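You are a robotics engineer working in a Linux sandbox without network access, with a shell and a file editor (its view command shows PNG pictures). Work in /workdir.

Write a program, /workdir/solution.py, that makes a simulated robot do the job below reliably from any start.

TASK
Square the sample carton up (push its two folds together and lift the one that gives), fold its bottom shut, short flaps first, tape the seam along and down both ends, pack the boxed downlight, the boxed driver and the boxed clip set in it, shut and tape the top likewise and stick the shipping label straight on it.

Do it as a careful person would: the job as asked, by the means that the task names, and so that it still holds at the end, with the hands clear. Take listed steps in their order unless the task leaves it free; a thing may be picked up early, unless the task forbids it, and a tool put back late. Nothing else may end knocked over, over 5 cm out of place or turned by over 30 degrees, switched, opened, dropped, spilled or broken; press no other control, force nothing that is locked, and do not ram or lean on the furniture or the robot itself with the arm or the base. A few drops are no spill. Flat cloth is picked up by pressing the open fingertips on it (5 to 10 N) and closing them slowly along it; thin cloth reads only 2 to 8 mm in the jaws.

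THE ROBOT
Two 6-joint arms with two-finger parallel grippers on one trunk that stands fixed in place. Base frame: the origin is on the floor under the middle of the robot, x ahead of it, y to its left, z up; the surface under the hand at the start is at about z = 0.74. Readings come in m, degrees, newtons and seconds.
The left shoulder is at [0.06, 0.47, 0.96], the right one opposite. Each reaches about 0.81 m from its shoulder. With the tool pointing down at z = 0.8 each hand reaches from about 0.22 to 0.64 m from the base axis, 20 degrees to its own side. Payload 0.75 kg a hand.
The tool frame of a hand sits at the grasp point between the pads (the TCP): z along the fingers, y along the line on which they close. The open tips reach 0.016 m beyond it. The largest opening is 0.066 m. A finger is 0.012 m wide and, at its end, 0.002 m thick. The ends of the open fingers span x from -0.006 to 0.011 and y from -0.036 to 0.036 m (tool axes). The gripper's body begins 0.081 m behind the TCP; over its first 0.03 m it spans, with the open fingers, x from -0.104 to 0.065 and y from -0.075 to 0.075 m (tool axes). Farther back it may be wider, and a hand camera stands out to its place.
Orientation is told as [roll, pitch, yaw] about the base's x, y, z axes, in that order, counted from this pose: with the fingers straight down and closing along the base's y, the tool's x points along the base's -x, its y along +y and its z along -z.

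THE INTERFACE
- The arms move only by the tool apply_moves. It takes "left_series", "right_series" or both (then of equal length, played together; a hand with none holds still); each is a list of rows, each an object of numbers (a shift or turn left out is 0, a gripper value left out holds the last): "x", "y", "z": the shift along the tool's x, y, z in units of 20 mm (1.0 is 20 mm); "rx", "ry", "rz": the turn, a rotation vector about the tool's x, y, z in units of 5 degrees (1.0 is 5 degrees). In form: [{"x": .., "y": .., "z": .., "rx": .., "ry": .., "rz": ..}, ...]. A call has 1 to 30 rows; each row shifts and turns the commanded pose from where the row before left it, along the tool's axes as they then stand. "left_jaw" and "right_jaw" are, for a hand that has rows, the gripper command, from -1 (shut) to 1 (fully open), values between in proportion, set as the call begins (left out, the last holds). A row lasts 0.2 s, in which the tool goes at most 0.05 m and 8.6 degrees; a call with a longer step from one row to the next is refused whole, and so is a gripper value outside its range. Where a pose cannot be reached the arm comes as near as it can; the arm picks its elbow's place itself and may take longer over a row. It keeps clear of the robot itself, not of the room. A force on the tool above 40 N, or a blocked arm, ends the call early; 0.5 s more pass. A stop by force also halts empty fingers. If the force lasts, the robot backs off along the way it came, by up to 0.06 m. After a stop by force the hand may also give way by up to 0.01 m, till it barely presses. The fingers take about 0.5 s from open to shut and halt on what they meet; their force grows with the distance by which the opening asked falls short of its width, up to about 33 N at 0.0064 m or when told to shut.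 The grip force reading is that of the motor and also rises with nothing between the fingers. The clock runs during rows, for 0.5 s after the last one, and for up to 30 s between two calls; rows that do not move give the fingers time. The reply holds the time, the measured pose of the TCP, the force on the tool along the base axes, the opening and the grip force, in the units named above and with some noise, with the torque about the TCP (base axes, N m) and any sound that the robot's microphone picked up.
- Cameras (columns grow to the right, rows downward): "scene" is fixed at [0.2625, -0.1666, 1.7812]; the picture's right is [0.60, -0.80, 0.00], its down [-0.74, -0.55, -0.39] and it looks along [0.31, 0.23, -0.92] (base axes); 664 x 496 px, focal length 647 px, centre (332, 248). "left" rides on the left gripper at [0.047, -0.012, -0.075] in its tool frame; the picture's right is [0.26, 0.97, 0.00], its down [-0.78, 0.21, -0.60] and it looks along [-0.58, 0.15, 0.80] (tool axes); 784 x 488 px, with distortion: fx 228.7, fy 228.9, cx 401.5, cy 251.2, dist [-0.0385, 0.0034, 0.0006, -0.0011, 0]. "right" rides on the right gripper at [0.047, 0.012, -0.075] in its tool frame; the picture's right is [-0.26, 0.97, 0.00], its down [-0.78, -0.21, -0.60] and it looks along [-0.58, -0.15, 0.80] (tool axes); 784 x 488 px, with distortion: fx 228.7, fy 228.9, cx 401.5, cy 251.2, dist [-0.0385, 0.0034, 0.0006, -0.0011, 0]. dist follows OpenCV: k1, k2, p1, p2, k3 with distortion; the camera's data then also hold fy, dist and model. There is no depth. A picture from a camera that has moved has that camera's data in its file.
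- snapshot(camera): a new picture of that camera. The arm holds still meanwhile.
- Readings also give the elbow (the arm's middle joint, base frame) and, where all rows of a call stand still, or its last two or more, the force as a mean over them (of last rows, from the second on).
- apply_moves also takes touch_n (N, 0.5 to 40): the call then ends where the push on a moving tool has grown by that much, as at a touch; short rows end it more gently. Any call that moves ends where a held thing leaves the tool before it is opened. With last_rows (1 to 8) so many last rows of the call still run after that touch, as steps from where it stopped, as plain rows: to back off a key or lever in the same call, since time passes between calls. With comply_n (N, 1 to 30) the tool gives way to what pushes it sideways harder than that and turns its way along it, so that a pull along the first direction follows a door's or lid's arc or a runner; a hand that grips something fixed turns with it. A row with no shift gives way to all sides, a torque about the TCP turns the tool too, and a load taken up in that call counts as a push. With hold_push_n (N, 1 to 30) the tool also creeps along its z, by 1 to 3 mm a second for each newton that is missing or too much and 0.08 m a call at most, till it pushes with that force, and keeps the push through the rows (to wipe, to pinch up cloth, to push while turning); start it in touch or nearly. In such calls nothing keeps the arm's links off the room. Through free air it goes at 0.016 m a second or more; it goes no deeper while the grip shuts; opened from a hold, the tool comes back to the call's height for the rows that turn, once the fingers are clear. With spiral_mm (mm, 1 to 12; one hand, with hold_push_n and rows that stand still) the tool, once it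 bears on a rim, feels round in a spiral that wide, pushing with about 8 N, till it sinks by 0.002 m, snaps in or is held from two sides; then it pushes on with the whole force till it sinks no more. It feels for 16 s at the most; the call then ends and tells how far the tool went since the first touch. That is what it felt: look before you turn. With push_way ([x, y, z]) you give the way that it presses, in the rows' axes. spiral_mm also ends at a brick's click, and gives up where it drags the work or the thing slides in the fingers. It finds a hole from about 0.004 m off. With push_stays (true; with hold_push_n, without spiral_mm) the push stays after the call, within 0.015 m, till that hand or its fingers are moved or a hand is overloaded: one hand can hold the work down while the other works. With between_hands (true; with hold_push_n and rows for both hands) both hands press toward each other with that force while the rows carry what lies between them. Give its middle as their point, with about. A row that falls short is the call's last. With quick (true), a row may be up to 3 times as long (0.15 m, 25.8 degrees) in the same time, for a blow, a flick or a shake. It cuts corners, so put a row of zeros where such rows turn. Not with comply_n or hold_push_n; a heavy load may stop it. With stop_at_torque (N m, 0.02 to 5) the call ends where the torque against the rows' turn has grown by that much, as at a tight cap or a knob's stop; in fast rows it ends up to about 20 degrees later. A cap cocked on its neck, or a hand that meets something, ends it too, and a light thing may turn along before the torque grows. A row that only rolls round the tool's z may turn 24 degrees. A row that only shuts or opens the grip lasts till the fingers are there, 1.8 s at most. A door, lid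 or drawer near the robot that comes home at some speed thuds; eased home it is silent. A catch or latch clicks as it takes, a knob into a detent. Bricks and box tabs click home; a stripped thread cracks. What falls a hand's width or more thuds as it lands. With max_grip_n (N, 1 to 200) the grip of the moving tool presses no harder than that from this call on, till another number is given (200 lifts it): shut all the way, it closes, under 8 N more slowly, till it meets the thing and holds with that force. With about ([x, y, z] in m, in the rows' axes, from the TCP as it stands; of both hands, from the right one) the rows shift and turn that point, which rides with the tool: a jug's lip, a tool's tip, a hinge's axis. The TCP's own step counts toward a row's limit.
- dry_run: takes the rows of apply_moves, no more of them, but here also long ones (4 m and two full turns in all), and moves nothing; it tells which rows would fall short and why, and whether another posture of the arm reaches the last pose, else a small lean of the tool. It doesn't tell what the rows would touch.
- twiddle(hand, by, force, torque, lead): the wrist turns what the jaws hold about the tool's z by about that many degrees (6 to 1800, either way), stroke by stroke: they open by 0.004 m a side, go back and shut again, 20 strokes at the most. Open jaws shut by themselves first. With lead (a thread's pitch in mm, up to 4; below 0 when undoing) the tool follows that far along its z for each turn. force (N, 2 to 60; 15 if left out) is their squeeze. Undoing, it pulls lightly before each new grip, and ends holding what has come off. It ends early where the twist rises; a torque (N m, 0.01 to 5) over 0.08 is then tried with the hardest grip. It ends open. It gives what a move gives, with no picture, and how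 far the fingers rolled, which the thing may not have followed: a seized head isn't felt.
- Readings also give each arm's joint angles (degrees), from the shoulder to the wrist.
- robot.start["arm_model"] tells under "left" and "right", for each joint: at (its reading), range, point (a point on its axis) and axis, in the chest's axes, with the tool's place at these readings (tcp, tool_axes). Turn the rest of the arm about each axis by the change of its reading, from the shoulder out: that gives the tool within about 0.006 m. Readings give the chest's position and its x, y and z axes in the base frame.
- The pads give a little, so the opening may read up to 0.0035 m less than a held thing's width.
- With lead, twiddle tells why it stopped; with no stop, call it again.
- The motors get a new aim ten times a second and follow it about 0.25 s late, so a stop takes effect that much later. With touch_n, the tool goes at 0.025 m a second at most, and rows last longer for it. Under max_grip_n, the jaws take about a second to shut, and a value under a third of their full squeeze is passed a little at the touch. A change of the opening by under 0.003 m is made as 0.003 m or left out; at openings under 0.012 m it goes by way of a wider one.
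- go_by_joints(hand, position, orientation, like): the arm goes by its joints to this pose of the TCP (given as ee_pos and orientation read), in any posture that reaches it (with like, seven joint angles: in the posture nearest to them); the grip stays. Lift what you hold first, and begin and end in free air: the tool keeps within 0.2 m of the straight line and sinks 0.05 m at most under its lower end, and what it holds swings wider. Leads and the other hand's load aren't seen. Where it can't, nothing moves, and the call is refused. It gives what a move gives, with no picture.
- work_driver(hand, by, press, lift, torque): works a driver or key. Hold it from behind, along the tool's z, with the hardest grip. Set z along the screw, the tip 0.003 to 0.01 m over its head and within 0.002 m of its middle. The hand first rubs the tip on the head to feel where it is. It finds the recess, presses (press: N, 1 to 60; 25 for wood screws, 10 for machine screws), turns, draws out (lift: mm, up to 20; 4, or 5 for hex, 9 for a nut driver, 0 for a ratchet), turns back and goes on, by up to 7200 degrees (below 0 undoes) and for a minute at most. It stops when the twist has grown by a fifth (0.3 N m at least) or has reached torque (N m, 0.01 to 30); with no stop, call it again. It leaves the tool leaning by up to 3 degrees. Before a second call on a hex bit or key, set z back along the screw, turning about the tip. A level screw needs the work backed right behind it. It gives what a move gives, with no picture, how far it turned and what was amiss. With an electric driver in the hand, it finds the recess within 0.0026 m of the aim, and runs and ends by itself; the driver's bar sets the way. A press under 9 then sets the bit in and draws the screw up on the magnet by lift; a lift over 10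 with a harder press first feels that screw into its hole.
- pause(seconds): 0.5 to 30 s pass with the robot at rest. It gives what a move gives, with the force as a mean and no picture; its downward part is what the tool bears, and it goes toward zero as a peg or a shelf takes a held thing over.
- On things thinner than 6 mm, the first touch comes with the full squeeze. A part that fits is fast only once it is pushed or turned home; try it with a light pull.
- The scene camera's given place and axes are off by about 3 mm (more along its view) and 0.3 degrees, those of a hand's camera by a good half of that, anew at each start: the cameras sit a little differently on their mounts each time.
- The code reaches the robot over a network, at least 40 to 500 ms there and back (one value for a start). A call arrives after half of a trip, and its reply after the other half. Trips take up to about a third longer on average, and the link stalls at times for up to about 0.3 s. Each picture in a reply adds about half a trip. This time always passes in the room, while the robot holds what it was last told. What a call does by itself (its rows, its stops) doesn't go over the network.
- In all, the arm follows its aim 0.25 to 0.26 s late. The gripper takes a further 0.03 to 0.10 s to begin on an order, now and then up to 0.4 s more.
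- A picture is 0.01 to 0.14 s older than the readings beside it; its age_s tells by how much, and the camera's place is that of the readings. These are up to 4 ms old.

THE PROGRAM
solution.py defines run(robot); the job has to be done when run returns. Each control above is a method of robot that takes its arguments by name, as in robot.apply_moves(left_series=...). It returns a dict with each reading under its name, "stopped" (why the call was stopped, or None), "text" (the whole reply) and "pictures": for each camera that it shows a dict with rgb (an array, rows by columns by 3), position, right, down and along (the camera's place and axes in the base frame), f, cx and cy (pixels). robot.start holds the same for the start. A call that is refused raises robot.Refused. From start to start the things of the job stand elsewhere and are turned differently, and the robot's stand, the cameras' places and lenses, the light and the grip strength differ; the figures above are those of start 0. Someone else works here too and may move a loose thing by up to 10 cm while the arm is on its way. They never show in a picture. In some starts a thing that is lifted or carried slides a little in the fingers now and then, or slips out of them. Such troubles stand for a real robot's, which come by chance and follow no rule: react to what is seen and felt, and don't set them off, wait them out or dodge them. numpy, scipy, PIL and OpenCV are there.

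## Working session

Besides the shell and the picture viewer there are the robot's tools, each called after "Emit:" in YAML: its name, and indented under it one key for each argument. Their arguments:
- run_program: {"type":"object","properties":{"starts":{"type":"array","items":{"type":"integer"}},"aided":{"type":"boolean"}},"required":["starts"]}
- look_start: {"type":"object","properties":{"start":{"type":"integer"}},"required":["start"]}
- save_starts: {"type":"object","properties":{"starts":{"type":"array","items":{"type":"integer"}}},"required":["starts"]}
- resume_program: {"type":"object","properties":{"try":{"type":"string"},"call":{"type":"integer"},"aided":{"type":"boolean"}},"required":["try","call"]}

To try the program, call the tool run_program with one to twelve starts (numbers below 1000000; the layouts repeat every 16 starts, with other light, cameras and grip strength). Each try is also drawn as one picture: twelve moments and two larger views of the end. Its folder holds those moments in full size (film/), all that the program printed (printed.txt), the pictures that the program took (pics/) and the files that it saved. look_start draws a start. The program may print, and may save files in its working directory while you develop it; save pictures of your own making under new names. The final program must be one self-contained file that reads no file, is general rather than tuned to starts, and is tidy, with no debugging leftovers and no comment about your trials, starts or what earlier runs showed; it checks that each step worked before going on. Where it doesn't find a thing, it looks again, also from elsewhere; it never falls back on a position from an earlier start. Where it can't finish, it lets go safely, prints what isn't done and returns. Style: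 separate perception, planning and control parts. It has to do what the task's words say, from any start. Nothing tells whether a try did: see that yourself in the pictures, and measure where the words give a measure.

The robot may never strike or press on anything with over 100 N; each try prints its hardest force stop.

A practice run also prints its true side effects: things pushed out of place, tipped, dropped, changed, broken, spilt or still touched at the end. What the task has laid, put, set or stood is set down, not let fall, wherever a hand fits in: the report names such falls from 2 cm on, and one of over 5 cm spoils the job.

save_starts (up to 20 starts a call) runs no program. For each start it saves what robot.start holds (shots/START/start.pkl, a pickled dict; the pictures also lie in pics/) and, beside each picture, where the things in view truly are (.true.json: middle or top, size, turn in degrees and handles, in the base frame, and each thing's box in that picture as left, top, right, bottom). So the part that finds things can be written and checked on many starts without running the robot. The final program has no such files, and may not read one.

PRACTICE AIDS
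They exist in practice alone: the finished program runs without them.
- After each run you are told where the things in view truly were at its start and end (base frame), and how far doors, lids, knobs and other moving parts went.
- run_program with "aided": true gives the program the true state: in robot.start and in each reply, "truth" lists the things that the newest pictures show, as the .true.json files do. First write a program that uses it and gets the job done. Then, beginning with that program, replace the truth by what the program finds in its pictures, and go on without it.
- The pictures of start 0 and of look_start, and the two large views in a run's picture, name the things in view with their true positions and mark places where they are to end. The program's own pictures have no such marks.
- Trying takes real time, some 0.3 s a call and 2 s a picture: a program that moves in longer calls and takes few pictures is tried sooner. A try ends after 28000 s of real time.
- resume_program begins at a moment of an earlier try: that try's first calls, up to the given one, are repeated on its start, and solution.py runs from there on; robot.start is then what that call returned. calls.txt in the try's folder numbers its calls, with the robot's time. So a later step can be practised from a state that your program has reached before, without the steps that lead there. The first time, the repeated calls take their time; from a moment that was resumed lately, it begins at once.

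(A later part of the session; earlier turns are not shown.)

View /workdir/runs/107_start237/film.png

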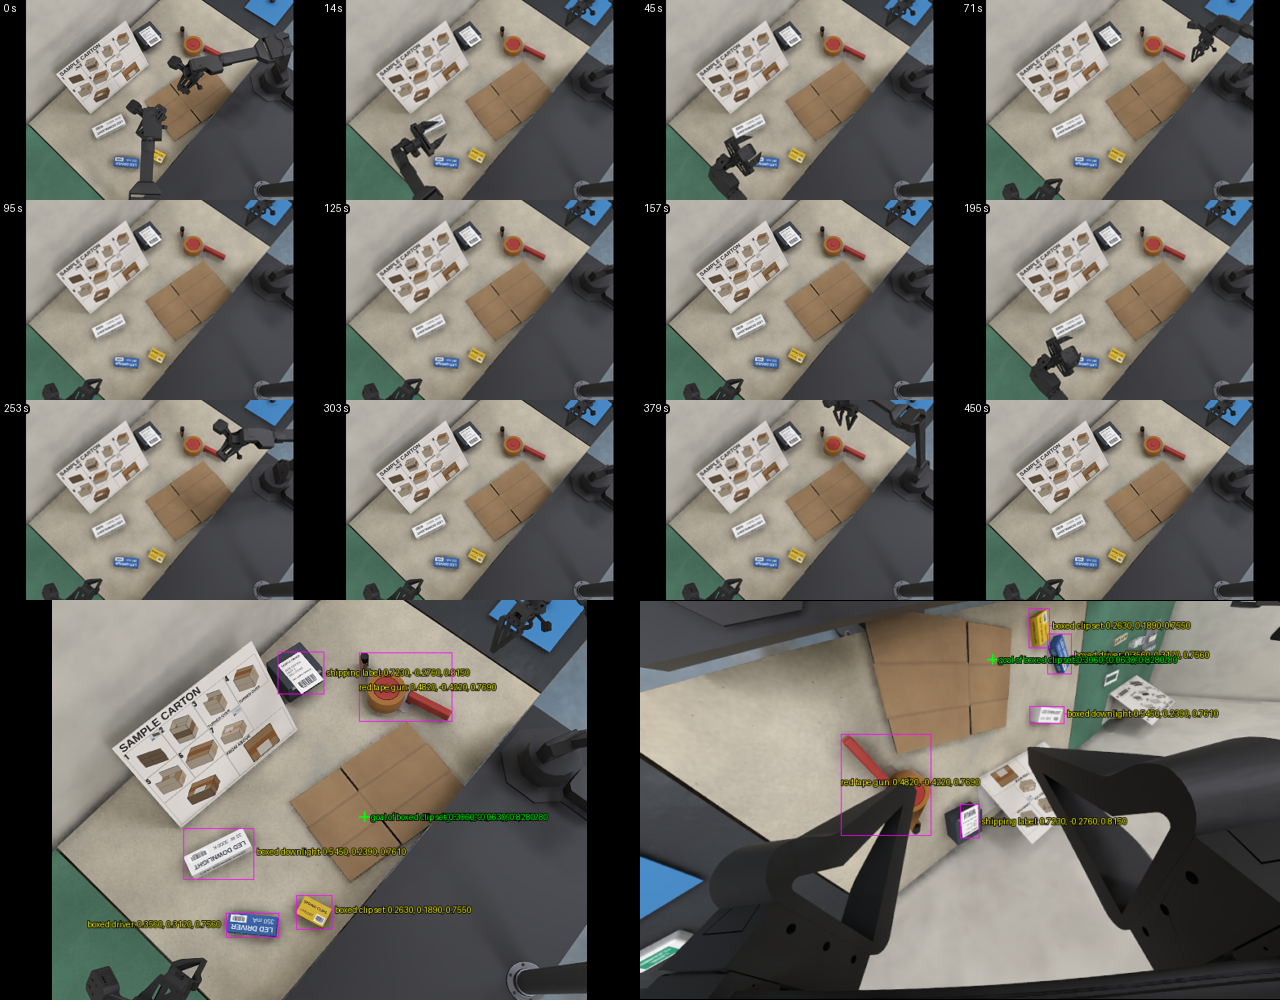

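```bash
cd /workdir; cat dev/off.py; sed -n 1,330p dev/src/30_perception.py
```

```text
"""offline helpers: load the views of a run"""
import sys; sys.path.insert(0,'/workdir/dev')
from prog import *
import prog,pickle,glob,json,time,cmodel,os
from PIL import Image
np.set_printoptions(suppress=True,linewidth=220,precision=1)
def rundir(r): return r if r.startswith('/') else '/workdir/runs/'+r if os.path.isdir('/workdir/runs/'+r) else sorted(glob.glob('/workdir/runs/%s*'%r))[-1]
class Run:
    def __init__(s,r):
        s.dir=rundir(r); d=pickle.load(open(s.dir+'/dev.pkl','rb')); s.job,s.meta,s.moves=d['job'],d['views'],d['moves']; s.cal=s.job.rig.calibration; s.asks=d.get('asks')
        s.files=[f for f in sorted(glob.glob(s.dir+'/pics/*.png'),key=lambda f:int(os.path.basename(f).split('_')[0])) if not os.path.basename(f).startswith('000')][-len(s.meta):]
    def view(s,i,correct=True):
        m=s.meta[i]; f=s.files[i]; pic=json.load(open(f[:-4]+'.json')); pic['rgb']=np.array(Image.open(f)); assert m['camera'] in f
        v=View(m['camera'],pic,m['arms']); v.meta=m; v.call=m['call']; v.age=pic.get('age_s')
        s.cal.correct(v)
        return v
    def at(s,call): return s.view([m['call'] for m in s.meta].index(call))
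    def truth(s,upto=None):
        out={}
        for m in s.meta[:upto]: out.update({t['name']:t for t in m['truth'] or []})
        return out
def draw(view,*solids,scale=1,im=None):
    im=cv2.resize(view.rgb.astype('u1'),None,fx=scale,fy=scale,interpolation=cv2.INTER_CUBIC) if im is None else im
    for S,c in zip(solids,[(0,0,255),(0,255,0),(255,0,255),(0,255,255),(255,255,0),(255,0,0)]*3):
        which,local,_=S.outline(view.frame.origin,3/view.focal[0],1.5/view.focal[0]); P=S.points(which,local)
        if len(P):
            for u in view.project(P[view.sees(P)]): cv2.circle(im,(int((u[0]+.5)*scale),int((u[1]+.5)*scale)),1 if scale>1 else 0,c,-1)
    return im
def crop(view,im,point,w,h,scale=1):
    u=(view.project(point)[0]*scale).astype(int); im=np.pad(im,((h,h),(w,w),(0,0))); u=np.clip(u,0,np.array(im.shape[1::-1])-2*np.array([w,h]))+[w,h]
    return im[u[1]-h//2:u[1]+h//2,u[0]-w//2:u[0]+w//2]
def sheet(ims,cols,name='m'):
    h=max(i.shape[0] for i in ims); w=max(i.shape[1] for i in ims); ims=[np.pad(i,((0,h-i.shape[0]),(0,w-i.shape[1]),(0,0))) for i in ims]
    ims+=[ims[0]*0]*(-len(ims)%cols)
    Image.fromarray(np.vstack([np.hstack(ims[i:i+cols]) for i in range(0,len(ims),cols)])).save('/workdir/pics/%s.png'%name)


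# ======================================================================================
# Perception: pictures, colours and outlines
# ======================================================================================

@dataclass(frozen=True)
class Colour:
    """A colour as log(R/G) and log(G/B), counted from the table's, which cancels light and cast."""
    chroma: tuple
    stray: float
    strongest: float = 3.5
    dimmest: float = 0.28
    on_dark: bool = False
    stickers: bool = False
    pale: bool = False


CARD = Colour((0.16, 0.19), 0.06)
WHITE = Colour((-0.033, -0.072), 0.045, strongest=2.8, dimmest=0.45, pale=True)
PAPER = Colour((-0.045, -0.10), 0.05, strongest=2.0, dimmest=0.8, on_dark=True, pale=True)
BLUE = Colour((-0.42, -0.5), 0.14, dimmest=0.15, stickers=True)
YELLOW = Colour((0.12, 1.05), 0.17, stickers=True)
HUB = Colour((0.7, -0.03), 0.13, dimmest=0.2, on_dark=True)
GLOSSY_RED = Colour((0.15, -0.12), 0.3, strongest=9.0, dimmest=0.22, on_dark=True)
TAPE = Colour((0.36, 0.46), 0.1, dimmest=0.2)

# The top view on which pictures are laid out; where things lie on it, and how far a falling gun may tumble.
CELL = 0.004
PLAN_X, PLAN_Y = np.arange(0.12, 0.92, CELL), np.arange(-0.9, 0.58, CELL)
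GRID = np.dstack(np.meshgrid(PLAN_X, PLAN_Y, indexing="ij"))
WORK_AREA = (np.abs(GRID[..., 0] - 0.47) < 0.27) & (GRID[..., 1] > -0.66)
WIDE_AREA = (GRID[..., 0] > 0.2) & (GRID[..., 1] < 0.2)


class View:
    """One picture, with its colours, the place of its camera, and each arm's joints and opening."""

    def __init__(self, camera, picture, arms):
        self.camera, self.arms = camera, arms
        axes = Rotation.from_matrix(np.column_stack([picture[k] for k in ("right", "down", "along")])).as_matrix()
        self.given = self.frame = Frame(picture["position"], axes)
        self.focal = np.array([picture["f"], picture.get("fy", picture["f"])])
        self.centre = np.array([picture["cx"], picture["cy"]]) - 0.5
        self.distortion = np.array(picture.get("dist", [0.0] * 5), float)
        soft = cv2.GaussianBlur(np.asarray(picture["rgb"], np.float32)[..., :3], (0, 0), 0.7) + 4
        self.light, self.chroma = soft.mean(2), -np.diff(np.log(soft), axis=2)
        self.burnt = soft[..., 0] > 253
        self.tint, self.level, self.bias = np.zeros(2), 160.0, 0.0
        self.clear = np.ones(self.light.shape, np.uint8)
        self.rgb = np.asarray(picture["rgb"])[..., :3]  #dev

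    def project(self, points, frame=None):
        p = (frame or self.frame).local(np.atleast_2d(points))
        x, y = (p[:, :2] / np.maximum(p[:, 2:], 0.4 * np.linalg.norm(p, axis=1)[:, None])).T
        k1, k2, p1, p2, k3 = self.distortion
        r = x * x + y * y
        s = 1 + r * (k1 + r * (k2 + r * k3))
        bent = [x * s + 2 * p1 * x * y + p2 * (r + 2 * x * x), y * s + p1 * (r + 2 * y * y) + 2 * p2 * x * y]
        return np.column_stack(bent) * self.focal + self.centre

    def rays(self, pixels):
        straight = cv2.undistortPoints(((pixels - self.centre) / self.focal)[:, None], np.eye(3), self.distortion)
        return np.insert(straight[:, 0], 2, 1.0, axis=1) @ self.frame.axes.T

    def sees(self, points, border=3):
        p, at = self.frame.local(np.atleast_2d(points)), self.project(points)
        inside = (at > border) & (at < np.array(self.light.shape[::-1]) - 1 - border)
        return (p[:, 2] > 0.42 * np.linalg.norm(p, axis=1)) & inside.all(1)

    def covered(self, solids):
        """The pixels that these solids cover."""
        image = np.zeros(self.light.shape, np.uint8)
        for part in solids.blocks():
            skin = Solids([part]).skin(0.03)
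            ahead = self.frame.local(skin)[:, 2] > 0.003
            if ahead.sum() >= 3:
                cv2.fillConvexPoly(image, cv2.convexHull(np.rint(self.project(skin[ahead])).astype(np.int32)), 1)
        return image

    def blind_to(self, solids):
        """This view without the pixels on and close to these solids."""
        view = copy.copy(self)
        view.clear = self.clear * (1 - cv2.dilate(self.covered(solids), np.ones((5, 5), np.uint8)))
        return view

    def seen_from(self, frame):
        view = copy.copy(self)
        view.frame = frame
        return view

    def shows(self, point):
        return bool(self.sees(point)[0] and self.clear[tuple(self.project(point)[0, ::-1].astype(int))])

    def plan(self, image, height):
        """The image laid out on the table's top view at a height; zero where it shows nothing."""
        points = np.insert(GRID, 2, height, axis=2).reshape(-1, 3)
        at = np.where(self.sees(points)[:, None], self.project(points), -9).astype(np.float32)
        return cv2.remap(image.astype(np.float32), at.reshape(len(PLAN_X), -1, 2), None, cv2.INTER_LINEAR)

    def guess_tint(self):
        """The table's colour, found as the one that stands beside the carton's in the picture."""
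        lit = self.plan(self.light, TABLE) > 70
        chroma, burnt = self.plan(self.chroma, TABLE)[lit], self.plan(self.burnt, TABLE)[lit] > 0
        bins = np.arange(-0.205, 0.6, 0.01)
        counts = cv2.GaussianBlur(np.histogram2d(*chroma.T, bins=[bins, bins])[0], (0, 0), 1.5)
        da, db = (round(c / 0.01) for c in CARD.chroma)
        both = counts[:-da, :-db] * counts[da:, db:]
        tint = bins[list(np.unravel_index(both.argmax(), both.shape))] + 0.005
        card = (np.abs(chroma - tint - CARD.chroma) < 0.05).all(1)
        if card.sum() <= 300:
            return np.full(2, np.nan)
        tint = np.median(chroma[card], 0) - CARD.chroma
        table = (np.abs(chroma - tint) < [0.15, 0.05]).all(1) & ~burnt
        if burnt[card].mean() > 0.2 and table.sum() > 300:
            tint[0] = np.median(chroma[table, 0])
        return tint

    def set_tint(self, tint):
        self.tint = tint
        table = self.light[self.bare_table()]
        if len(table) > 2000:
            self.level = float(np.percentile(table, 60))

    def shades(self, ratio):
        """The two measures of colour, counted from the table's. Burnt-out red is made up to this ratio of the two."""
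        a, b = np.moveaxis(self.chroma - self.tint.astype(np.float32), 2, 0)
        return np.where(self.burnt, np.maximum(a, ratio * b), a), b

    def bare_table(self):
        a, b = self.shades(0.8)
        return (np.abs(a) < 0.045) & (np.abs(b) < 0.055) & (self.light > 75)

    def layer(self, colour):
        """For each pixel, how much it has of the colour, and how sure that is: the robot is dark."""
        ca, cb = colour.chroma
        a, b = self.shades(ca / cb if abs(cb) > 0.05 else 0.0)
        size = math.hypot(ca, cb)
        along, across = (ca * a + cb * b) / size ** 2, (cb * a - ca * b) / size
        light = self.light / self.level
        share = (np.clip(along, 0, 1) * np.clip(2 - np.abs(across) / colour.stray / (0.7 + 0.3 * np.abs(along)), 0, 1)
                 * np.clip(2 * (colour.strongest - along) + 1, 0, 1) * np.clip((light - colour.dimmest) / 0.1 + 1, 0, 1))
        if colour.pale:
            share = np.where(self.burnt, np.clip(b / cb, 0, 1), share)
        share[self.light > 256] = colour.pale
        if colour.stickers:
            around = cv2.morphologyEx((share > 0.6).astype(np.uint8), cv2.MORPH_CLOSE, np.ones((3, 3), np.uint8))
            outlines = cv2.findContours(around, cv2.RETR_EXTERNAL, cv2.CHAIN_APPROX_SIMPLE)[0]
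            around = cv2.drawContours(around, [cv2.convexHull(outline) for outline in outlines], -1, 1, -1)
            share = np.maximum(share, cv2.erode(around, np.ones((3, 3), np.uint8)))
        sure = np.maximum(np.clip((light - max(colour.dimmest, 0.42)) / 0.1 + 0.5, 0, 1), share > 0.8)
        return share, self.clear * (np.ones_like(sure) if colour.on_dark else sure)


class Edges:
    """Where a colour really ends in a view, near samples of the outline that some solids would have."""
    FLANK = 4

    def __init__(self, view, layer, solids, reach, screen=None):
        eye, focal = view.frame.origin, view.focal[0]
        which, local, outward = solids.outline(eye, 6 / focal, 1.5 / focal)
        rays = solids.points(which, local) - eye
        keep = view.sees(eye + rays)
        if screen is not None:
            keep &= screen.hits(eye, rays) > 0.995
        which, local, outward, rays = which[keep], local[keep], outward[keep], rays[keep]
        at = view.project(eye + rays)
        normal = (view.project(eye + rays + 1e-4 * np.cross(outward, rays)) - at)[:, ::-1] * [1, -1]
        normal *= np.sign(((view.project(eye + rays + 1e-4 * outward) - at) * normal).sum(1))[:, None]
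        normal /= np.linalg.norm(normal, axis=1)[:, None] + 1e-12
        found, good, plain = self.scan(layer, at, normal, reach)
        self.view, self.expected = view, int((plain | good).sum())
        self.which, self.local, self.normal = which[good], local[good], normal[good]
        self.found = (at + found[:, None] * normal)[good]

    def scan(self, layer, at, normal, reach):
        """Along each normal: how far out the step lies, whether it is one, and whether one could show."""
        w = self.FLANK
        steps = np.arange(-reach - w, reach + w + 1)
        line = (at[:, None] + steps[None, :, None] * normal[:, None])[..., ::-1].transpose(2, 0, 1)
        share, sure = (map_coordinates(image, line, order=1) for image in layer)
        total = np.cumsum(np.pad((2 * share - 1) * sure, ((0, 0), (1, 0))), 1)
        mid = np.arange(w, len(steps) - w)
        score = (total[:, mid] - total[:, mid - w] - total[:, mid + w + 1] + total[:, mid + 1]) / (2 * w)
        best = np.argmax(score - 0.15 * np.abs(steps[mid]) / reach, 1)
        rows, window = np.arange(len(best))[:, None], mid[best][:, None] + np.arange(-w, w + 1)
        step = share[rows, window]
        high, low = step[:, :2].mean(1)[:, None], step[:, -2:].mean(1)[:, None]
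        width = np.clip((step[:, 1:-1] - low) / np.maximum(high - low, 0.1), -0.2, 1.2).sum(1)
        good = (score[rows[:, 0], best] > 0.5) & (sure[rows, window].min(1) > 0.3)
        return steps[mid[best]] - w + 0.5 + width, good, sure[:, reach:reach + 2 * w + 1].min(1) > 0.5

    def agreeing(self, solids, frame, pixels, metres):
        """How many of the edges found lie this near to the outline of the solids."""
        far = np.linalg.norm(solids.points(self.which, self.local) - frame.origin, axis=1)
        return int((np.abs(self.misses(solids, frame)) < np.maximum(pixels, metres * self.view.focal[0] / far)).sum())

    def misses(self, solids, frame=None):
        """By how many pixels the outline of the solids lies outside the edges found."""
        at = self.view.project(solids.points(self.which, self.local), frame)
        return ((at - self.found) * self.normal).sum(1) - self.view.bias


def robust_fit(misses, numbers, prior, spread, noise):
    """The numbers near the prior that make most misses small, and how uncertain each of them stays."""
    for _ in range(2):
        miss = misses(numbers)
        slope = np.column_stack([(misses(numbers + 1e-3 * step) - miss) / 1e-3 for step in np.diag(spread)])
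        change = np.zeros(len(numbers))
        for widen in (4, 3, 2, 1.5, 1, 1, 1):
            weight = 0.3 / ((widen * noise) ** 2 + (miss + slope @ change) ** 2)
            normal = slope.T @ (weight[:, None] * slope) + np.eye(len(numbers))
            change = np.linalg.solve(normal, (prior - numbers) / spread - slope.T @ (weight * miss))
        numbers = numbers + change * spread
    return numbers, np.sqrt(np.diag(np.linalg.inv(normal))) * spread


@dataclass
class Fit:
    """A fitted shape: its numbers, their uncertainty, and how much of its outline the pictures bear out."""
    numbers: np.ndarray
    doubt: np.ndarray
    matched: int
    expected: int

    @property
    def share(self):
        return self.matched / max(self.expected, 1)

    @property
    def merit(self):
        return self.matched - 0.5 * (self.expected - self.matched)


def fit_outline(views, colours, shape, prior, spread, reaches=(12, 6, 4), screen=None, slack=0.0, start=None,
                camera=lambda view, numbers: view.frame):
    """Fits the numbers from which shape() makes solids, one set for each colour, to the views."""
    prior, spread = np.array(prior, float), np.array(spread, float)
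    layers = [(view, k, view.layer(colour)) for view in views for k, colour in enumerate(colours)]
    numbers = prior if start is None else start

    def misses(values):
        parts, frames = shape(values), {view: camera(view, values) for view in views}
        return np.concatenate([found.misses(parts[k], frames[view]) for view, k, found in edges])

    for reach in reaches:
        solids = shape(numbers)
        others = [[part for part in solids + [screen] if part is not None and part is not own] for own in solids]
        screens = [sum(parts[1:], parts[0]) if parts else None for parts in others]
        edges = [(view, k, Edges(view.seen_from(camera(view, numbers)), layer, solids[k], reach, screens[k]))
                 for view, k, layer in layers]
        numbers, doubt = robust_fit(misses, numbers, prior, spread, max(0.5, reach / 8))
    solids = shape(numbers)
    matched = sum(found.agreeing(solids[k], camera(view, numbers), 0.45 * reaches[-1], slack) for view, k, found in edges)
    return Fit(numbers, doubt, matched, sum(found.expected for *_, found in edges))


def shadow(solids, eye, height, middle, radius=None):
    """What the solids cover on the top view at a height, seen from the eye, in cells round the middle."""
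    cells = []
    for centre, axes, half in solids.blocks():
        rays = centre + (CORNERS * half) @ axes.T - eye
        spots = eye + rays * ((height - eye[2]) / np.minimum(rays[:, 2:], -0.03))
        cells.append(np.clip((spots - middle)[:, 1::-1] / CELL, -90, 90))
    radius = radius or int(np.abs(cells).max()) + 8
    image = np.zeros((2 * radius + 1, 2 * radius + 1), np.uint8)
    for spots in cells:
        cv2.fillConvexPoly(image, cv2.convexHull(np.rint((spots + radius) * 8).astype(np.int32)), 1, shift=3)
    return image


def peaks(scores, yaws, count):
    """The x, y and yaw of the highest scores on the top view, well apart from each other."""
    places = []
    while len(places) < count and scores.max() > 0:
        k, i, j = np.unravel_index(scores.argmax(), scores.shape)
        places.append(np.array([PLAN_X[i], PLAN_Y[j], yaws[k]]))
        scores[:, np.hypot(*(GRID - places[-1][:2]).T).T < 0.05] = 0
    return places


def cover_score(plan, solids, eye, height, middle):
    """For each cell: how well the solids, moved there from the middle, cover what the plan holds."""
    inside = shadow(solids, eye, height, middle)
    rim = cv2.dilate(inside, np.ones((7, 7), np.uint8)) - inside
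    core = cv2.erode(inside, np.ones((9, 9), np.uint8))
    return cv2.filter2D(plan, -1, (inside - 0.7 * core - rim).astype(np.float32), borderType=cv2.BORDER_CONSTANT)


def evidence(view, colour, height):
    share, sure = view.layer(colour)
    return view.plan((2 * share - 1) * sure, height)


def search_table(views, colours, shape, height, yaws, count, area=WORK_AREA):
    """The likeliest places of a low thing, from a top view in which the steepest looks count most."""
    steep = [(1 + ((GRID - view.frame.origin[:2]) ** 2).sum(2) / (view.frame.origin[2] - height) ** 2) ** -3
             * view.plan(view.clear, height) for view in views]
    plans = [(sum(weight * evidence(view, colour, height) for view, weight in zip(views, steep))
              / (sum(steep) + 0.05)).astype(np.float32) for colour in colours]
    scores = [sum(cover_score(plan, solids, 100 * Z, height, ZERO) for plan, solids in zip(plans, shape([0, 0, yaw])))
              for yaw in yaws]
    return peaks(np.array(scores) * area, yaws, count)


def search_near(views, colours, shape, height, yaws, near, within, count=1):
    """The likeliest places of a thing near a given one, from its outline as each camera would see it."""
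    middle = np.r_[near[:2], height]
    plans = [(view.frame.origin, k, evidence(view, colour, height)) for view in views for k, colour in enumerate(colours)]
    scores = []
    for yaw in yaws:
        parts = shape([*near[:2], yaw])
        scores.append(sum(cover_score(plan, parts[k], eye, height, middle) for eye, k, plan in plans))
    scores = np.array(scores)
    scores[:, np.hypot(*(GRID - near[:2]).T).T > within] = 0
    return peaks(scores, yaws, count)


# ======================================================================================
# Perception: where the hands and the cameras truly are
# ======================================================================================

class Calibration:
    """Each arm's joint offsets, foot and camera mount, the scene camera's error, and the cameras' colours."""
    ARM_SPREAD = [2, 0.6, 0.6, 3, 2, 4] + [0.003] * 3 + [0.0016] * 3 + [0.18] * 3
    SCENE_SPREAD = [0.004] * 3 + [0.3] * 3
    SPREAD = np.array(ARM_SPREAD * 2 + SCENE_SPREAD + [0.5] * 3)
    CAMERAS = HANDS + ("scene",)

    def __init__(self, numbers=None):
```

```bash
cd /workdir; sed -n 330,730p dev/src/30_perception.py; cat runs/107_start237/pics/011_left.json | head -c 900; echo; sed -n 1,30p runs/107_start237/calls.txt | cut -c1-200
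```

```text
    def __init__(self, numbers=None):
        self.numbers = np.zeros(len(self.SPREAD)) if numbers is None else numbers
        self.tints = {}

    def of_arm(self, hand):
        """Joint offsets, shift of the foot, error of the camera's mount."""
        first = HANDS.index(hand) * len(self.ARM_SPREAD)
        return np.split(self.numbers[first:first + len(self.ARM_SPREAD)], [6, 9])

    def true_tcp(self, hand, joints):
        offsets, foot, _ = self.of_arm(hand)
        return Posture(hand, joints + offsets).tcp.shifted(foot)

    def camera_frame(self, view):
        if view.camera == "scene":
            return view.given.nudged(self.numbers[-9:-3])
        joints = view.arms[view.camera][0]
        mount = Posture(view.camera, joints).tcp.inverse() @ view.given
        return self.true_tcp(view.camera, joints) @ mount.nudged(self.of_arm(view.camera)[2])

    def edge_bias(self, view):
        return self.numbers[-3:][self.CAMERAS.index(view.camera)]

    def correct(self, view):
        view.frame, view.bias = self.camera_frame(view), self.edge_bias(view)
        left, right = (arm_solids(hand, joints + self.of_arm(hand)[0], opening).placed(Frame(self.of_arm(hand)[1]))
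                       for hand, (joints, opening) in view.arms.items())
        view.clear = 1 - view.covered(left + right)
        view.set_tint(self.tints[view.camera] if view.camera in self.tints else view.guess_tint())
        return view

    def learn_tints(self, views):
        for camera in {view.camera for view in views}:
            self.tints[camera] = np.nanmedian([view.guess_tint() for view in views if view.camera == camera], 0)


def aim_camera(view, solids):
    """Moves a view's camera till the solids of card fit its picture; gives the edges that it then finds."""
    layer, start, change = view.layer(CARD), view.frame, np.zeros(6)
    for reach in (40, 25, 12, 6, 4):
        view.frame = start.nudged(change)
        edges = Edges(view, layer, solids, reach)
        change, _ = robust_fit(lambda c: edges.misses(solids, start.nudged(c)), change, np.zeros(6),
                               np.array([0.01] * 3 + [3.0] * 3), max(0.5, reach / 8))
    return edges


def calibrate(calibration, views, place):
    """Fits the calibration and the flat carton's x, y and yaw together, to views of that carton.

    Gives the carton's place and, for each view, the share of the outline that then fits.
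    """
    def misses(values):
        trial, solids = Calibration(values[3:]), flat_carton(*values[:3]).solids()
        return np.concatenate([found.misses(solids, trial.camera_frame(found.view)) + found.view.bias
                               - trial.edge_bias(found.view) for found in edges])

    calibration.learn_tints(views)
    prior, spread = np.r_[place, np.zeros(len(Calibration.SPREAD))], np.r_[0.02, 0.02, 3.0, Calibration.SPREAD]
    numbers = np.r_[place, calibration.numbers]
    edges = [aim_camera(calibration.correct(view), flat_carton(*place).solids()) for view in views]
    for noise, reach in ((3.0, 8), (0.8, 4), (0.4, 4)):
        numbers, _ = robust_fit(misses, numbers, prior, spread, noise)
        calibration.numbers, solids = numbers[3:], flat_carton(*numbers[:3]).solids()
        edges = [Edges(calibration.correct(view), view.layer(CARD), solids, reach) for view in views]
    return numbers[:3], [(np.abs(found.misses(solids)) < 1.5).sum() / max(found.expected, 30) for found in edges]


# ======================================================================================
# Perception: the things
# ======================================================================================

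BOX_COLOURS = {"downlight": WHITE, "driver": BLUE, "clip set": YELLOW}
GUN_COLOURS = [HUB, HUB, HUB, replace(TAPE, on_dark=True)]


def nearest_views(views, point, count=7):
    return sorted((view for view in views if view.sees(point)[0]),
                  key=lambda view: norm(view.frame.origin - point) + 1.0 * (not view.shows(point)))[:count]


def fit_place(views, colours, shape, height, place, screen=None, lenient=False, least=0.65):
    """The fit of x, y and yaw from a rough place, or None. The smaller the share that fits, the more edges it takes."""
    views = nearest_views(views, np.r_[place[:2], height])
    if not views:
        return None
    reaches, slack = ((12, 8, 6), 0.004) if lenient else ((12, 6, 4), 0.0018)
    fit = fit_outline(views, colours, shape, place, [0.012, 0.012, 6], reaches, screen, slack)
    enough = fit.share > least and fit.matched >= max(15, 340 - 500 * fit.share)
    return fit if enough and fit.doubt[:2].max() < 0.003 else None


def locate(views, colours, shapes, height, yaws, near=None, screen=None, area=WORK_AREA):
    """Finds a thing on the table, near a place or anywhere. It may lie in several ways, each with its shape.

    Gives the number of the way and the thing's x, y and yaw, or None.
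    """
    def guesses(shape):
        for spot in search_table(views, colours, shape, height, yaws, 5, area) if near is None else [near]:
            yield spot
            close = nearest_views(views, np.r_[spot[:2], height], 3)
            yield from close and search_near(close, colours, shape, height, yaws, spot, 0.06 if near is None else 0.14)

    found, trials = [], ((False, 0.65, 1.0), (True, 0.52, 0.65)) if near is None else ((True, 0.65, 1.0),)
    for way, shape in enumerate(shapes):
        for guess in guesses(shape):
            for lenient, least, worth in trials:
                fit = fit_place(views, colours, shape, height, guess, screen, lenient, least)
                if fit:
                    DEV.fit = fit if not found or worth * fit.share > max(found)[0] else DEV.fit  #dev
                    found.append((worth * fit.share, way, tuple(fit.numbers)))
                    break
            if found and max(found)[0] > 0.85:
                return way, fit.numbers
    return (max(found)[1], np.array(max(found)[2])) if found else None


def flat_shape(place):
    return [flat_carton(*place).solids()]


def guess_flat_carton(views):
    """Roughly the flat carton's x, y and yaw, from views whose cameras are not yet known well."""
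    found = find_flat_carton([view for view in views if view.camera == "scene"])
    return search_table(views, [CARD], flat_shape, TABLE, np.arange(30, 151, 4), 1)[0] if found is None else found


def find_flat_carton(views, near=None, screen=None):
    """The flat carton's x, y and yaw, or None."""
    found = locate(views, [CARD], [flat_shape], TABLE, np.arange(30, 151, 4), near, screen)
    return found and found[1]


def find_box(views, name, papers, near=None, floor=TABLE, screen=None):
    """The named box where it lies, on a broad or on a narrow side, or None. A white one does not show against papers."""
    if BOX_COLOURS[name] is WHITE:
        views = [view.blind_to(papers) for view in views]
    length, wide, high = BOX_SIZES[name]
    sizes = [(length, wide, high), (length, high, wide)]
    shapes = [lambda v, size=size: [lying_box(size, *v, floor).solids()] for size in sizes]
    found = locate(views, [BOX_COLOURS[name]], shapes, floor + 0.8 * high, np.arange(0, 180, 9), near, screen)
    return found and lying_box(sizes[found[0]], *found[1], floor)


def box_in_sight(view, name, box, screen):
    """The share of a box's top, as far as the view shows it, that has the box's colour."""
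    spots = np.array(list(itertools.product(np.linspace(-0.45, 0.45, 15), np.linspace(-0.45, 0.45, 7), [0.5])))
    shares = shown_at(view, view.layer(BOX_COLOURS[name])[0], box.frame.at(spots * box.size), screen).compressed()
    return np.mean(shares > 0.3) if len(shares) else 1.0


def gun_parts(frame):
    """The parts of the gun as they show from above; the strip of tape does so only when the gun stands on edge."""
    tape = GUN_TAPE if abs(frame.axes[2, 2]) < 0.5 else GUN_ROLL
    return [part.placed(frame) for part in [GUN_HANDLE, *GUN_HUBS, tape, GUN_PLATE]]


def find_gun(views, near=None, screen=None):
    """The frame of the tape gun, however it rests on the table, or None."""
    shapes = [lambda v, rest=rest: gun_parts(resting_gun(*v, rest)) for rest in GUN_RESTS]
    found = locate(views, GUN_COLOURS, shapes, TABLE + 0.045, np.arange(-180, 180, 8), near, screen, WIDE_AREA)
    return found and resting_gun(*found[1], GUN_RESTS[found[0]])


def shows_gun(view, gun, screen):
    """Whether a view shows red where the gun's handle or its hub should be. It need not show the rest."""
    handle = [(x, GUN_GRIP.origin[1], 0.0) for x in np.linspace(-0.14, -0.06, 6)]
    hub = [np.r_[ROLL, math.copysign(TAPE_HALF, gun.axes[2, 2])] + 0.015 * level(way) for way in range(0, 360, 60)]
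    reds = [shown_at(view, view.layer(HUB)[0], gun.at(spots), screen).compressed() for spots in (handle, hub)]
    return any(len(red) > 3 and red.min() > 0.5 for red in reds)


def find_label(views):
    """The frame of the label on its feeder, or None. It is the white patch with the dark feeder round it."""
    height, yaws = TABLE + FEEDER_HEIGHT, np.arange(-60, 61, 6)
    paper = sum(view.plan(view.layer(PAPER)[0] * view.clear, height) for view in views)
    dark = sum(view.plan((view.light < 0.55 * view.level) * view.clear, height) for view in views)
    scores = []
    for yaw in yaws:
        white, feeder = (shadow(part.placed(standing(0, 0, height, yaw)), 100 * Z, height, ZERO, 32).astype(np.float32)
                         for part in (LABEL, FEEDER))
        scores.append(cv2.filter2D(paper, -1, white) * cv2.filter2D(dark, -1, feeder * (1 - white)))
    for place in peaks(np.array(scores) * (GRID[..., 1] > -0.66), yaws, 5):
        fit = fit_place(views, [PAPER], lambda v: [LABEL.placed(standing(*v[:2], height, v[2]))], height, place)
        DEV.fit = fit  #dev
        if fit:
            return standing(*fit.numbers[:2], height, fit.numbers[2])
    return None


def fit_held_label(views, held, droops, screen):
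    """The frame of the pinched third of the label, from where it should be, or None.

    It counts as having turned in the fingers only if that fits clearly better.
    """
    def slid(numbers):
        return held @ Frame([*numbers[:2], 0], turn(Z, numbers[2]))

    fits = [fit_outline(views, [PAPER], lambda v: [drooping_label(slid(v), v[3:])], [0, 0, yaw, *droops],
                        [0.005, 0.005, play, 3, 3], screen=screen) for yaw, play in ((0, 0.5), (0, 6), (12, 6), (-12, 6))]
    fit = max(fits, key=lambda fit: fit.merit + 4 * (fit is fits[0]))
    DEV.log("   held label", fit.numbers * [1e3, 1e3, 1, 1, 1], fit.matched, fit.expected)  #dev
    return slid(fit.numbers) if fit.share > 0.5 and fit.matched >= 15 else None


def find_laid_label(views, near, screen):
    """The frame of the label where it lies flat, near a given frame, or None."""
    height = near.origin[2]
    found = locate(views, [PAPER], [lambda v: [LABEL.placed(standing(*v[:2], height, v[2]))]], height,
                   near.yaw + np.arange(-30, 31, 6), np.r_[near.origin[:2], near.yaw], screen)
    return found and standing(*found[1][:2], height, found[1][2])


def find_table(views):
    """The table's front edge (x), its left edge (y), and a frame at the foot of the leaflet that stands on it."""
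    votes = np.zeros(GRID.shape[:2])
    for view in views:
        table = view.bare_table() | (view.layer(CARD)[0] > 0.6)
        votes += view.plan(np.where(table, 1.0, -0.5 * (view.light > 0.5 * view.level) - 0.02) * view.clear, TABLE)
    table = cv2.medianBlur((votes > 0).astype(np.uint8), 5) > 0
    front = PLAN_X[np.argmax(table[:, np.abs(PLAN_Y) < 0.35].mean(1) > 0.5)]
    left = PLAN_Y[::-1][np.argmax(table[np.abs(PLAN_X - 0.48) < 0.18].mean(0)[::-1] > 0.4)]
    yaws, scores = np.arange(-20, 21, 1.5), []
    for yaw in yaws:
        before, behind = (shadow(Solids([block([x, -LEAFLET_HALF, 0], [x + 0.012, LEAFLET_HALF, 0])]).placed(
            standing(0, 0, TABLE, yaw)), 100 * Z, TABLE, ZERO, 56).astype(np.float32) for x in (-0.014, 0.002))
        scores.append(cv2.filter2D(table.astype(np.float32), -1, before / before.sum() - behind / behind.sum()))
    x, y, yaw = peaks(np.array(scores) * (np.abs(GRID - [0.69, 0.0]) < [0.19, 0.6]).all(2), yaws, 1)[0]
    return front, left, standing(x, y, TABLE, yaw)


def carton_numbers(carton):
    """The numbers by which a carton is fitted, x, y and yaw first; their spread; and what makes a carton of them."""
    def upright(x, y, yaw, corner, *upper):
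        return upright_carton(x, y, yaw, corner, upper, carton.closed_below)

    if carton.lies:
        return np.r_[carton.ground.origin[:2], carton.ground.yaw + 90, carton.corner], [0.012, 0.012, 6, 12], lying_carton
    return (np.r_[carton.frame.origin[:2], carton.frame.yaw, carton.corner, carton.upper],
            np.r_[0.012, 0.012, 6, 3, np.where(carton.upper > 85, 2, 6)], upright)


def looks_likelier(views, solids, others):
    """Whether the views clearly show card where only these solids would be, or none where only the others would."""
    gain = area = 0.0
    for view in views:
        share, sure = view.layer(CARD)
        here, there = view.covered(solids), view.covered(others)
        for sign, only in ((1, here > there), (-1, there > here)):
            only = cv2.erode(only.astype(np.uint8), np.ones((4, 4), np.uint8)) * sure
            gain, area = gain + sign * (only * (2 * share - 1)).sum(), area + only.sum()
    DEV.gains = getattr(DEV, "gains", []) + [(int(gain), int(area))]  #dev
    return gain > 40 + 0.15 * area


def find_carton(views, guesses, screen):
    """The carton that fits the views, from guesses of how it stands, the likeliest first; or None."""
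    def fitted(guess, searching):
        numbers, spread, make = carton_numbers(guess)
        places = [numbers[:3]]
        if searching:
            places += search_near(views, [CARD], lambda place: [make(*place, *numbers[3:]).solids()],
                                  guess.frame.origin[2], numbers[2] + np.arange(-32, 33, 4), numbers, 0.13)
        fit = max((fit_outline(views, [CARD], lambda values: [make(*values).solids()], np.r_[place, numbers[3:]], spread,
                               (14, 8, 5, 4), screen, 0.0025) for place in places), key=lambda fit: fit.merit)
        return fit, make(*fit.numbers)

    DEV.gains = []  #dev
    for searching in (False, True):
        found = [fitted(guess, searching) for guess in guesses]
        best = max(fit.merit for fit, _ in found)
        (fit, carton), *rivals = [option for option in found if option[0].merit >= best - 0.3 * abs(best)]
        for other_fit, other in rivals:
            if looks_likelier(views, other.solids(), carton.solids()):
                fit, carton = other_fit, other
        if fit.share > 0.8:
            break
    DEV.fits = "%d/%d doubt %.1f %s %s" % (fit.matched, fit.expected, fit.doubt[:2].max() * 1000, [int(f[0].merit) for f in found], DEV.gains)  #dev
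    return carton if fit.share > 0.6 and fit.matched >= 40 and fit.doubt[:2].max() < 0.0015 else None


def shown_at(view, image, points, screen):
    """What an image made from the view holds at these points; masked where the view does not show them."""
    eye, at = view.frame.origin, view.project(points).T[::-1]
    shown = view.sees(points) & (screen.hits(eye, points - eye) > 1) & (map_coordinates(view.clear, at, order=0) > 0)
    return np.ma.array(map_coordinates(image, at, order=1), mask=~shown)


def seen_inside(views, carton, name):
    """How much of a box is to be seen in the open carton, as a share of its top."""
    length, width, height = BOX_SIZES[name]
    grid = itertools.product(np.arange(-LENGTH / 2, LENGTH / 2, CELL), np.arange(-WIDTH / 2, WIDTH / 2, CELL))
    points = carton.frame.at([(x, y, height - SHORT_HINGE) for x, y in grid])
    shares = [shown_at(view, view.layer(BOX_COLOURS[name])[0], points, carton.solids()) for view in views]
    return max((share.filled(0) > 0.6).sum() for share in shares) * CELL ** 2 / (length * width)


def seam_spots(part):
    """Points along the middle of a part of the seam, in the carton's frame."""
    if part == TOP:
        return np.array([[x, 0.0, LID + 0.001] for x in np.arange(-0.11, 0.111, 0.01)])
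    return np.array([[part * (END + 0.001), 0.0, LID - down] for down in (0.012, 0.031, 0.05)])


def bare_parts(views, carton, screen):
    """The parts of the seam with a spot that is seen to be hardly more orange than the card beside it."""
    def orange(view, spots, aside):
        across = [carton.frame.at(spots + y * Y) for y in np.r_[aside, np.negative(aside)]]
        return np.ma.median(np.ma.stack([shown_at(view, view.chroma.sum(2), points, screen) for points in across]), 0)

    def contrasts(spots):
        seen = [orange(view, spots, (0.006, 0.012)) - orange(view, spots, (0.04, 0.05)) for view in views]
        return np.ma.median(np.ma.stack(seen), 0)

    DEV.log("   seam", *[(contrasts(seam_spots(part)) * 100).filled(-99).astype(int) for part in SEAM_PARTS])  #dev
    return [part for part in SEAM_PARTS if (contrasts(seam_spots(part)) < 0.18).filled(False).any()]


HELD_GUN_COLOURS = [GLOSSY_RED, HUB, HUB, TAPE]


def held_gun_parts(frame):
    return [part.placed(frame) for part in (GUN_HANDLE, *GUN_HUBS, GUN_TAPE)]


def fit_held_gun(close, afar, ideal, hang):
    """Roughly how the gun hangs in the jaws, from the hand's view and the scene's, and from how it last hung.

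    The jaws let it turn about the grip and slide, even to the handle's end. The hub's rim gives another first guess.
    """
    def rim_misses(numbers):
        gun = ideal @ hanging(numbers)
        eye, ways = gun.local(close.frame.origin), close.rays(rim) @ gun.axes
        spots = eye + ways * (math.copysign(TAPE_HALF, eye[2]) - eye[2]) / ways[:, 2:]
        return np.r_[(np.hypot(*(spots[:, :2] - ROLL).T) - HUB_RADIUS) / 0.001, (numbers - hang) / spread]

    def refined(guess, reaches):
        return fit_outline([close, afar], HELD_GUN_COLOURS, lambda v: held_gun_parts(ideal @ hanging(v)),
                           guess, spread, reaches)

    spread = np.array([0.005, 0.001, 0.003, 4, 6, 5])
    blobs = cv2.findContours((close.layer(HUB)[0] > 0.5).astype(np.uint8), cv2.RETR_EXTERNAL, cv2.CHAIN_APPROX_NONE)[0]
    rim = max((blob[:, 0] for blob in blobs if blob[:, 0, 1].min() < 3), key=len, default=np.zeros((0, 2)))
    rim = rim[rim.min(1) > 3][::6]
    guesses = [hang, least_squares(rim_misses, hang, x_scale=spread, loss="soft_l1").x] if len(rim) > 15 else [hang]
    fits = [refined(guess, (30, 16, 8, 7)) for guess in guesses]
    slips = list(itertools.product(np.arange(0.03, 0.11, 0.012), (-10, 8)))
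    for doubtful, least, settings, pries in ((0.55, 0.0, ((0.0, 0), (0.012, 12)), (-20, -12, -4, 4, 12)),
                                             (0.4, 0.5, slips, (-12, 0, 12))):
        if max(fits, key=lambda fit: fit.merit).share < doubtful:
            more = (refined(np.array([out, 0, -0.002, 0, droop, pry]), (30, 16, 8, 7))
                    for (out, droop), pry in itertools.product(settings, pries))
            fits += [fit for fit in more if fit.share > least]
    return refined(max(fits, key=lambda fit: fit.merit).numbers, (12, 8, 7))


@dataclass(frozen=True)
class Hold:
    """How the gun is held: its slip in the jaws, and the shift and turn by which the hand stands off its reading.

    The two are told apart, as the hand's camera goes with the hand, and as the jaws let the gun slip only in some ways.
    """
    slip: np.ndarray
    stray: np.ndarray = field(default_factory=lambda: np.zeros(6))
    spread: tuple = (0.004, 0.002, 0.003, 2, 6, 2) + (0.003,) * 3 + (1,) * 3
    LATER_SPREAD = (0.003, 0.0003, 0.001, 2, 4, 4) + (0.002,) * 3 + (0.7,) * 3

    @property
    def hang(self):
        """The slip that has the gun in the same place with the hand where it is read."""
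        gun = GUN_GRIP @ Frame(self.stray[:3], spin(self.stray[3:])) @ GUN_GRIP.inverse() @ hanging(self.slip)
        return np.r_[(gun.origin - GUN_GRIP.origin) @ gun.axes + GUN_GRIP.origin, rotvec(gun.axes)]

    def followed(self, close, afar, tcp, pry=0.0):
        """The hold that the hand's view and the scene's now show; it is thought to be pried so much farther."""
        def hand(numbers):
            return tcp @ Frame(numbers[6:9], spin(numbers[9:]))

        def parts(numbers):
            return held_gun_parts(hand(numbers) @ GUN_GRIP.inverse() @ hanging(numbers[:6]))

        def camera(view, numbers):
            return hand(numbers) @ tcp.inverse() @ view.frame if view is close else view.frame

        close.clear[:] = 1
        expected = replace(self, slip=self.slip + np.r_[ZERO, pry * Z])
        rough = fit_held_gun(close, afar, tcp @ GUN_GRIP.inverse(), expected.hang)
        DEV.log("   pressed" if pry else "   in hand", rough.numbers * [1e3, 1e3, 1e3, 1, 1, 1], rough.matched, rough.expected)  #dev
        if rough.share < 0.33:
            return expected
        kept, slid = np.r_[self.slip, self.stray], np.r_[self.slip, self.stray]
        kept[5], slid[[0, 4, 5]] = rough.numbers[5], rough.numbers[[0, 4, 5]]
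        prior = slid if abs(slid[0] - kept[0]) > 0.008 else kept
        fit = max((fit_outline([close, afar], HELD_GUN_COLOURS, parts, prior, self.spread, (24, 12, 7),
                               start=start, camera=camera)
                   for start in (kept, slid)), key=lambda fit: fit.merit)
        DEV.fit = fit; DEV.log("      tracked", fit.numbers * (([1e3] * 3 + [1] * 3) * 2), fit.matched, fit.expected)  #dev
        return Hold(*np.split(fit.numbers, 2), self.LATER_SPREAD)
{"position": [0.3025, 0.353, 1.0892], "right": [-0.5352, 0.4943, -0.6851], "down": [0.762, 0.6324, -0.1391], "along": [0.3645, -0.5964, -0.7151], "f": 228.7, "cx": 401.5, "cy": 251.2, "fy": 228.9, "dist": [-0.0385, 0.0034, 0.0006, -0.0011, 0], "model": "radial", "age_s": 0.031}
1 0.1 s snapshot
2 2.5 s go_by_joints
3 4.8 s go_by_joints
4 6.2 s pause
5 6.3 s snapshot
6 6.6 s snapshot
7 6.8 s snapshot
8 9.3 s apply_moves
9 10.8 s pause
10 10.9 s snapshot
11 14.2 s apply_moves
12 15.6 s pause
13 15.7 s snapshot
14 18.4 s apply_moves
15 19.8 s pause
16 19.9 s snapshot
17 23.2 s apply_moves
18 24.6 s pause
19 24.7 s snapshot
20 27.6 s apply_moves
21 29.0 s pause
22 29.1 s snapshot
23 31.1 s apply_moves
24 32.6 s pause
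25 32.7 s snapshot
26 34.9 s apply_moves
27 36.4 s pause
28 36.5 s snapshot
29 40.2 s apply_moves
30 41.6 s pause
```

```bash
cd /workdir; cat dev/stub.py; cat dev/harness.py; ls dev/exp; nproc; free -g | head -2; df -h /workdir | tail -1
```

```text
import sys; sys.path.insert(0,'/workdir/dev')
import harness
def run(robot): harness.run(robot,tries=3)
"""Development harness: logs, truth, and job state at step boundaries (for resume_program)."""
import sys,os,pickle,glob,time,traceback,builtins
sys.path.insert(0,'/workdir/dev')
import numpy as np, prog, cmodel
from prog import *
np.set_printoptions(suppress=True,linewidth=220,precision=1)
class Robot:
    def __init__(s,robot,dev): s._r,s._d=robot,dev; s.start=robot.start; s.Refused=robot.Refused
    def __getattr__(s,n):
        f=getattr(s._r,n); d=s._d
        def call(**k):
            d.calls+=1
            try: r=f(**k)
            except s.Refused as e: d.log('REFUSED',n,str(e)[:300]); raise
            d.last=r
            if 'time_s' in r: d.time=r['time_s']
            if r.get('truth') and r.get('pictures'): d.merge(r['truth'])
            if r.get('heard'): d.log('HEARD',str(r['heard']).replace('a rip','R')[:160])
            if r.get('stopped'): d.log('STOPPED',r['stopped'][:300])
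            odd=[l for l in r['text'].split('\n') if not any(w in l.split(':')[0] for w in ('time_s','ee_pos','orientation','force','torque','opening','joint','elbow','chest','heard','stopped'))]
            if odd and n!='snapshot': d.log('TEXT',n,' | '.join(odd)[:400])
            return r
        return call
class Dev:
    def __init__(s): s.calls=0; s.time=0; s.ang={}; s.known={}; s.cp=None; s.views=[]; s.moves=[]; s.asks=[]; s.gauge=np.zeros(3)
    def log(s,*a):
        with open('log.txt','a') as f: builtins.print('%d/%.0f'%(s.calls,s.time),*a,file=f)
    def merge(s,truth):
        old=s.known.get('sample carton'); s.known.update({t['name']:t for t in truth}); cp=cmodel.cpose(truth,s.ang); new=s.known.get('sample carton')
        if cp is None and s.cp and old and new is not old: cp=(np.array(new['centre']),turn(Z,new.get('yaw',0)-old.get('yaw',0))@s.cp[1],-1)
        s.cp=cp or s.cp
    def saw(s,rig,view):
        s.views.append(dict(call=s.calls,camera=view.camera,truth=s.last.get('truth'),ang=dict(s.ang),cp=s.cp,arms={h:(a.joints,a.opening) for h,a in rig.arms.items()}))
        view.call=s.calls
        if view.camera in HANDS: a=rig.arms[view.camera]; s.moves.append((a.hand,a.led,a.joints,a.heading,a.planned,norm(a.push)+norm(a.twist)+a.weight,-s.calls,np.r_[a.force,a.torque]))
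    def moved(s,rig,arms,settle):
        for a in arms:
            if a.load and abs(a.opening-getattr(a,'was',a.opening))>0.005: s.log('   OPENING',a.hand,a.load,'%.1f -> %.1f'%(a.was*1000,a.opening*1000))
            a.was=a.opening if a.load else 0; a.load or a.__dict__.pop('was')
        for a in arms: s.moves.append((a.hand,a.led,a.joints,a.heading,a.planned,norm(a.push)+norm(a.twist)+a.weight,s.calls,np.r_[a.force,a.torque]))
    def true_carton(s):
        """middle, axes (length, width, toward top)"""
        o,R,_=s.cp; th=s.ang.get('th',2); return o+R@np.array([0,-0.085*cos(th),0.00175+0.085*sin(th)]),np.column_stack([R[:,1],R[:,2],R[:,0]])
    def carton(s,job,tag):
        c=getattr(job,'carton',None); t=''
        if c is not None: t='est %s yaw %.1f th %.0f up %s'%((c.frame.origin*1000).round().astype(int),c.frame.yaw%180,c.corner,c.upper.round().astype(int))
        if s.cp:
            m,A=s.true_carton(); t+=' | true %s yaw %.1f top %s %s'%((m*1000).round().astype(int),bearing(A[:,0])%180,(A[:,2]*100).round().astype(int),' '.join('%s=%.0f'%kv for kv in sorted(s.ang.items()) if abs(kv[1])>1.5))
        s.log('C',tag,t)
    def peek(s,job,tag,*keys,cam='scene',hands=True):
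        """an extra picture, only to log the truth"""
        job.rig.look(cam); s.carton(job,tag) if not keys else s.things(tag,*keys)
        if hands: s.hands(job)
    def hands(s,job,tag=''):
        s.log('   ',tag,*['%s %s miss %s F %s op %.0f q %s |'%(h[0],(a.pose.origin*1000).round().astype(int),(a.aim.offset_to(a.pose)*[1e3,1e3,1e3,1,1,1]).round().astype(int),a.force.round().astype(int),a.opening*1000,a.joints.round().astype(int)) for h,a in job.rig.arms.items() if norm(a.planned-PARKED)>5])
    def springs(s,a):
        P=Posture(a.hand,a.joints); t=-P.jacobian(P.tcp.origin).T@np.r_[a.force,a.torque]; d=a.led-a.joints-a.springs(a.joints,ZERO,ZERO)
        s.log('   K',a.hand[0],'F',a.force,'tau',t,'dq',d,'K',(t/np.radians(d)).round())
    def gun(s,job,tag,cams=('scene',)):
        """true roller and true in-hand turn against what the program believes, in the carton's frame"""
        for c in cams: job.rig.look(c)
        a=job.right; t=s.known['red tape gun']; G=a.pose@Frame(-ROLLER); c=np.array(t['centre']); d=unit(np.array(t['handles'][0])-c); w=np.degrees(cross(unit(G.axes@[-0.094,-0.017,0]),d))
        R=spin(w)@G.axes; m,A=s.true_carton(); F=standing(*m,job.carton.frame.yaw+wrap(bearing(A[:,0])-job.carton.frame.yaw,180)); E=job.carton.frame
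        s.log('G',tag,'true',(1000*(F.local(c+R@ROLLER)-LID*Z)).round().astype(int),'est',(1000*(E.local(a.pose.origin)-LID*Z)).round().astype(int),'aim',(1000*(E.local(a.aim.origin)-LID*Z)).round().astype(int),'turn',w@G.axes,'F',(a.force@E.axes).round().astype(int),'tw %.2f op %.1f'%(a.torque@a.tcp.axes[:,2],a.opening*1000),'box',(m*1000).round().astype(int),'%.0f'%F.yaw,'q',a.joints.round().astype(int))
    def things(s,tag,*keys):
        s.log('T',tag,*['%s %s yaw %s tilt %s'%(n,(np.array(t.get('centre',t.get('top')))*1000).round().astype(int),t.get('yaw'),t.get('tilt')) for n,t in s.known.items() if any(k in n for k in keys)])
    def guessed(s,job,guesses): s.asks.append((s.calls,list(guesses),job.scene.obstacles()))
    def here(s,job,name): s.mark(job,s.index,name)
    def trouble(s,job):
        e=sys.exc_info()[1]; s.log('TROUBLE',type(e).__name__,str(e)[:200],' '.join('%s:%d'%(f.name,f.lineno) for f in traceback.extract_tb(e.__traceback__)[1:6])); s.hands(job)
    def key(s,r): return np.r_[r['time_s'],r['left_ee_pos'],r['right_ee_pos']]
    def mark(s,job,index,name):
        job.rig.call('pause',seconds=0.5); robot=job.rig.robot; job.rig.robot=None
        pickle.dump((job,index,{k:v for k,v in s.__dict__.items() if k not in('last','views','moves','asks')}),open('/workdir/dev/state/%s.pkl'%'_'.join('%.4f'%v for v in s.key(s.last)),'wb'))
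        job.rig.robot=robot; s.log('=== MARK before',name)
    def resume(s,start):
        best=None
        for f in sorted(glob.glob('/workdir/dev/state/*.pkl'),key=os.path.getmtime):
            d=np.abs(np.array([float(v) for v in os.path.basename(f)[:-4].split('_')])-s.key(start)); e=d[0]/1.0+d[1:].max()/0.002
            if d[0]<5 and (best is None or e<=best[0]+0.02): best=(e,f)
        job,index,d=pickle.load(open(best[1],'rb')); s.__dict__.update(d); s.log('RESUMED %.2f'%best[0]); return job,index
def run(robot,until=None,extra=None,skip=False,tries=3,steps=99):
    dev=prog.DEV=Dev(); t0=time.time(); wrapped=Robot(robot,dev)
    if robot.start.get('truth'): dev.merge(robot.start['truth'])
    if robot.start['time_s']>0: job,index=dev.resume(robot.start); job.rig.robot=wrapped; job.__dict__.setdefault('gun_start',job.gun_home or job.scene.gun)
    else: job,index=Job(wrapped),0
    first=index
    try:
        while not skip and index<min(first+steps,len(job.steps())):
            words,step=job.steps()[index]; dev.index=index
            if until and until in words: break
            job.persist(step,tries=tries); index+=1
            dev.mark(job,index,job.steps()[index][0] if index<len(job.steps()) else 'end')
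        if extra: extra(job,dev,lambda name:dev.mark(job,index,name))
    except Exception: dev.log('EXC',traceback.format_exc().splitlines()[-1])
    job.rig.robot=None
    pickle.dump(dict(job=job,views=dev.views,moves=dev.moves,asks=dev.asks),open('dev.pkl','wb'))
    dev.log('END real %.0f s cpu %.0f s'%(time.time()-t0,time.process_time()))
026.py
033.py
036.py
039.py
044.py
045.py
048.py
049.py
052.py
053.py
drops.py
look_walls.py
2
               total        used        free      shared  buff/cache   available
Mem:               3           0           3           0           0           3
/dev/vda        252G   18G   64G  22% /
```

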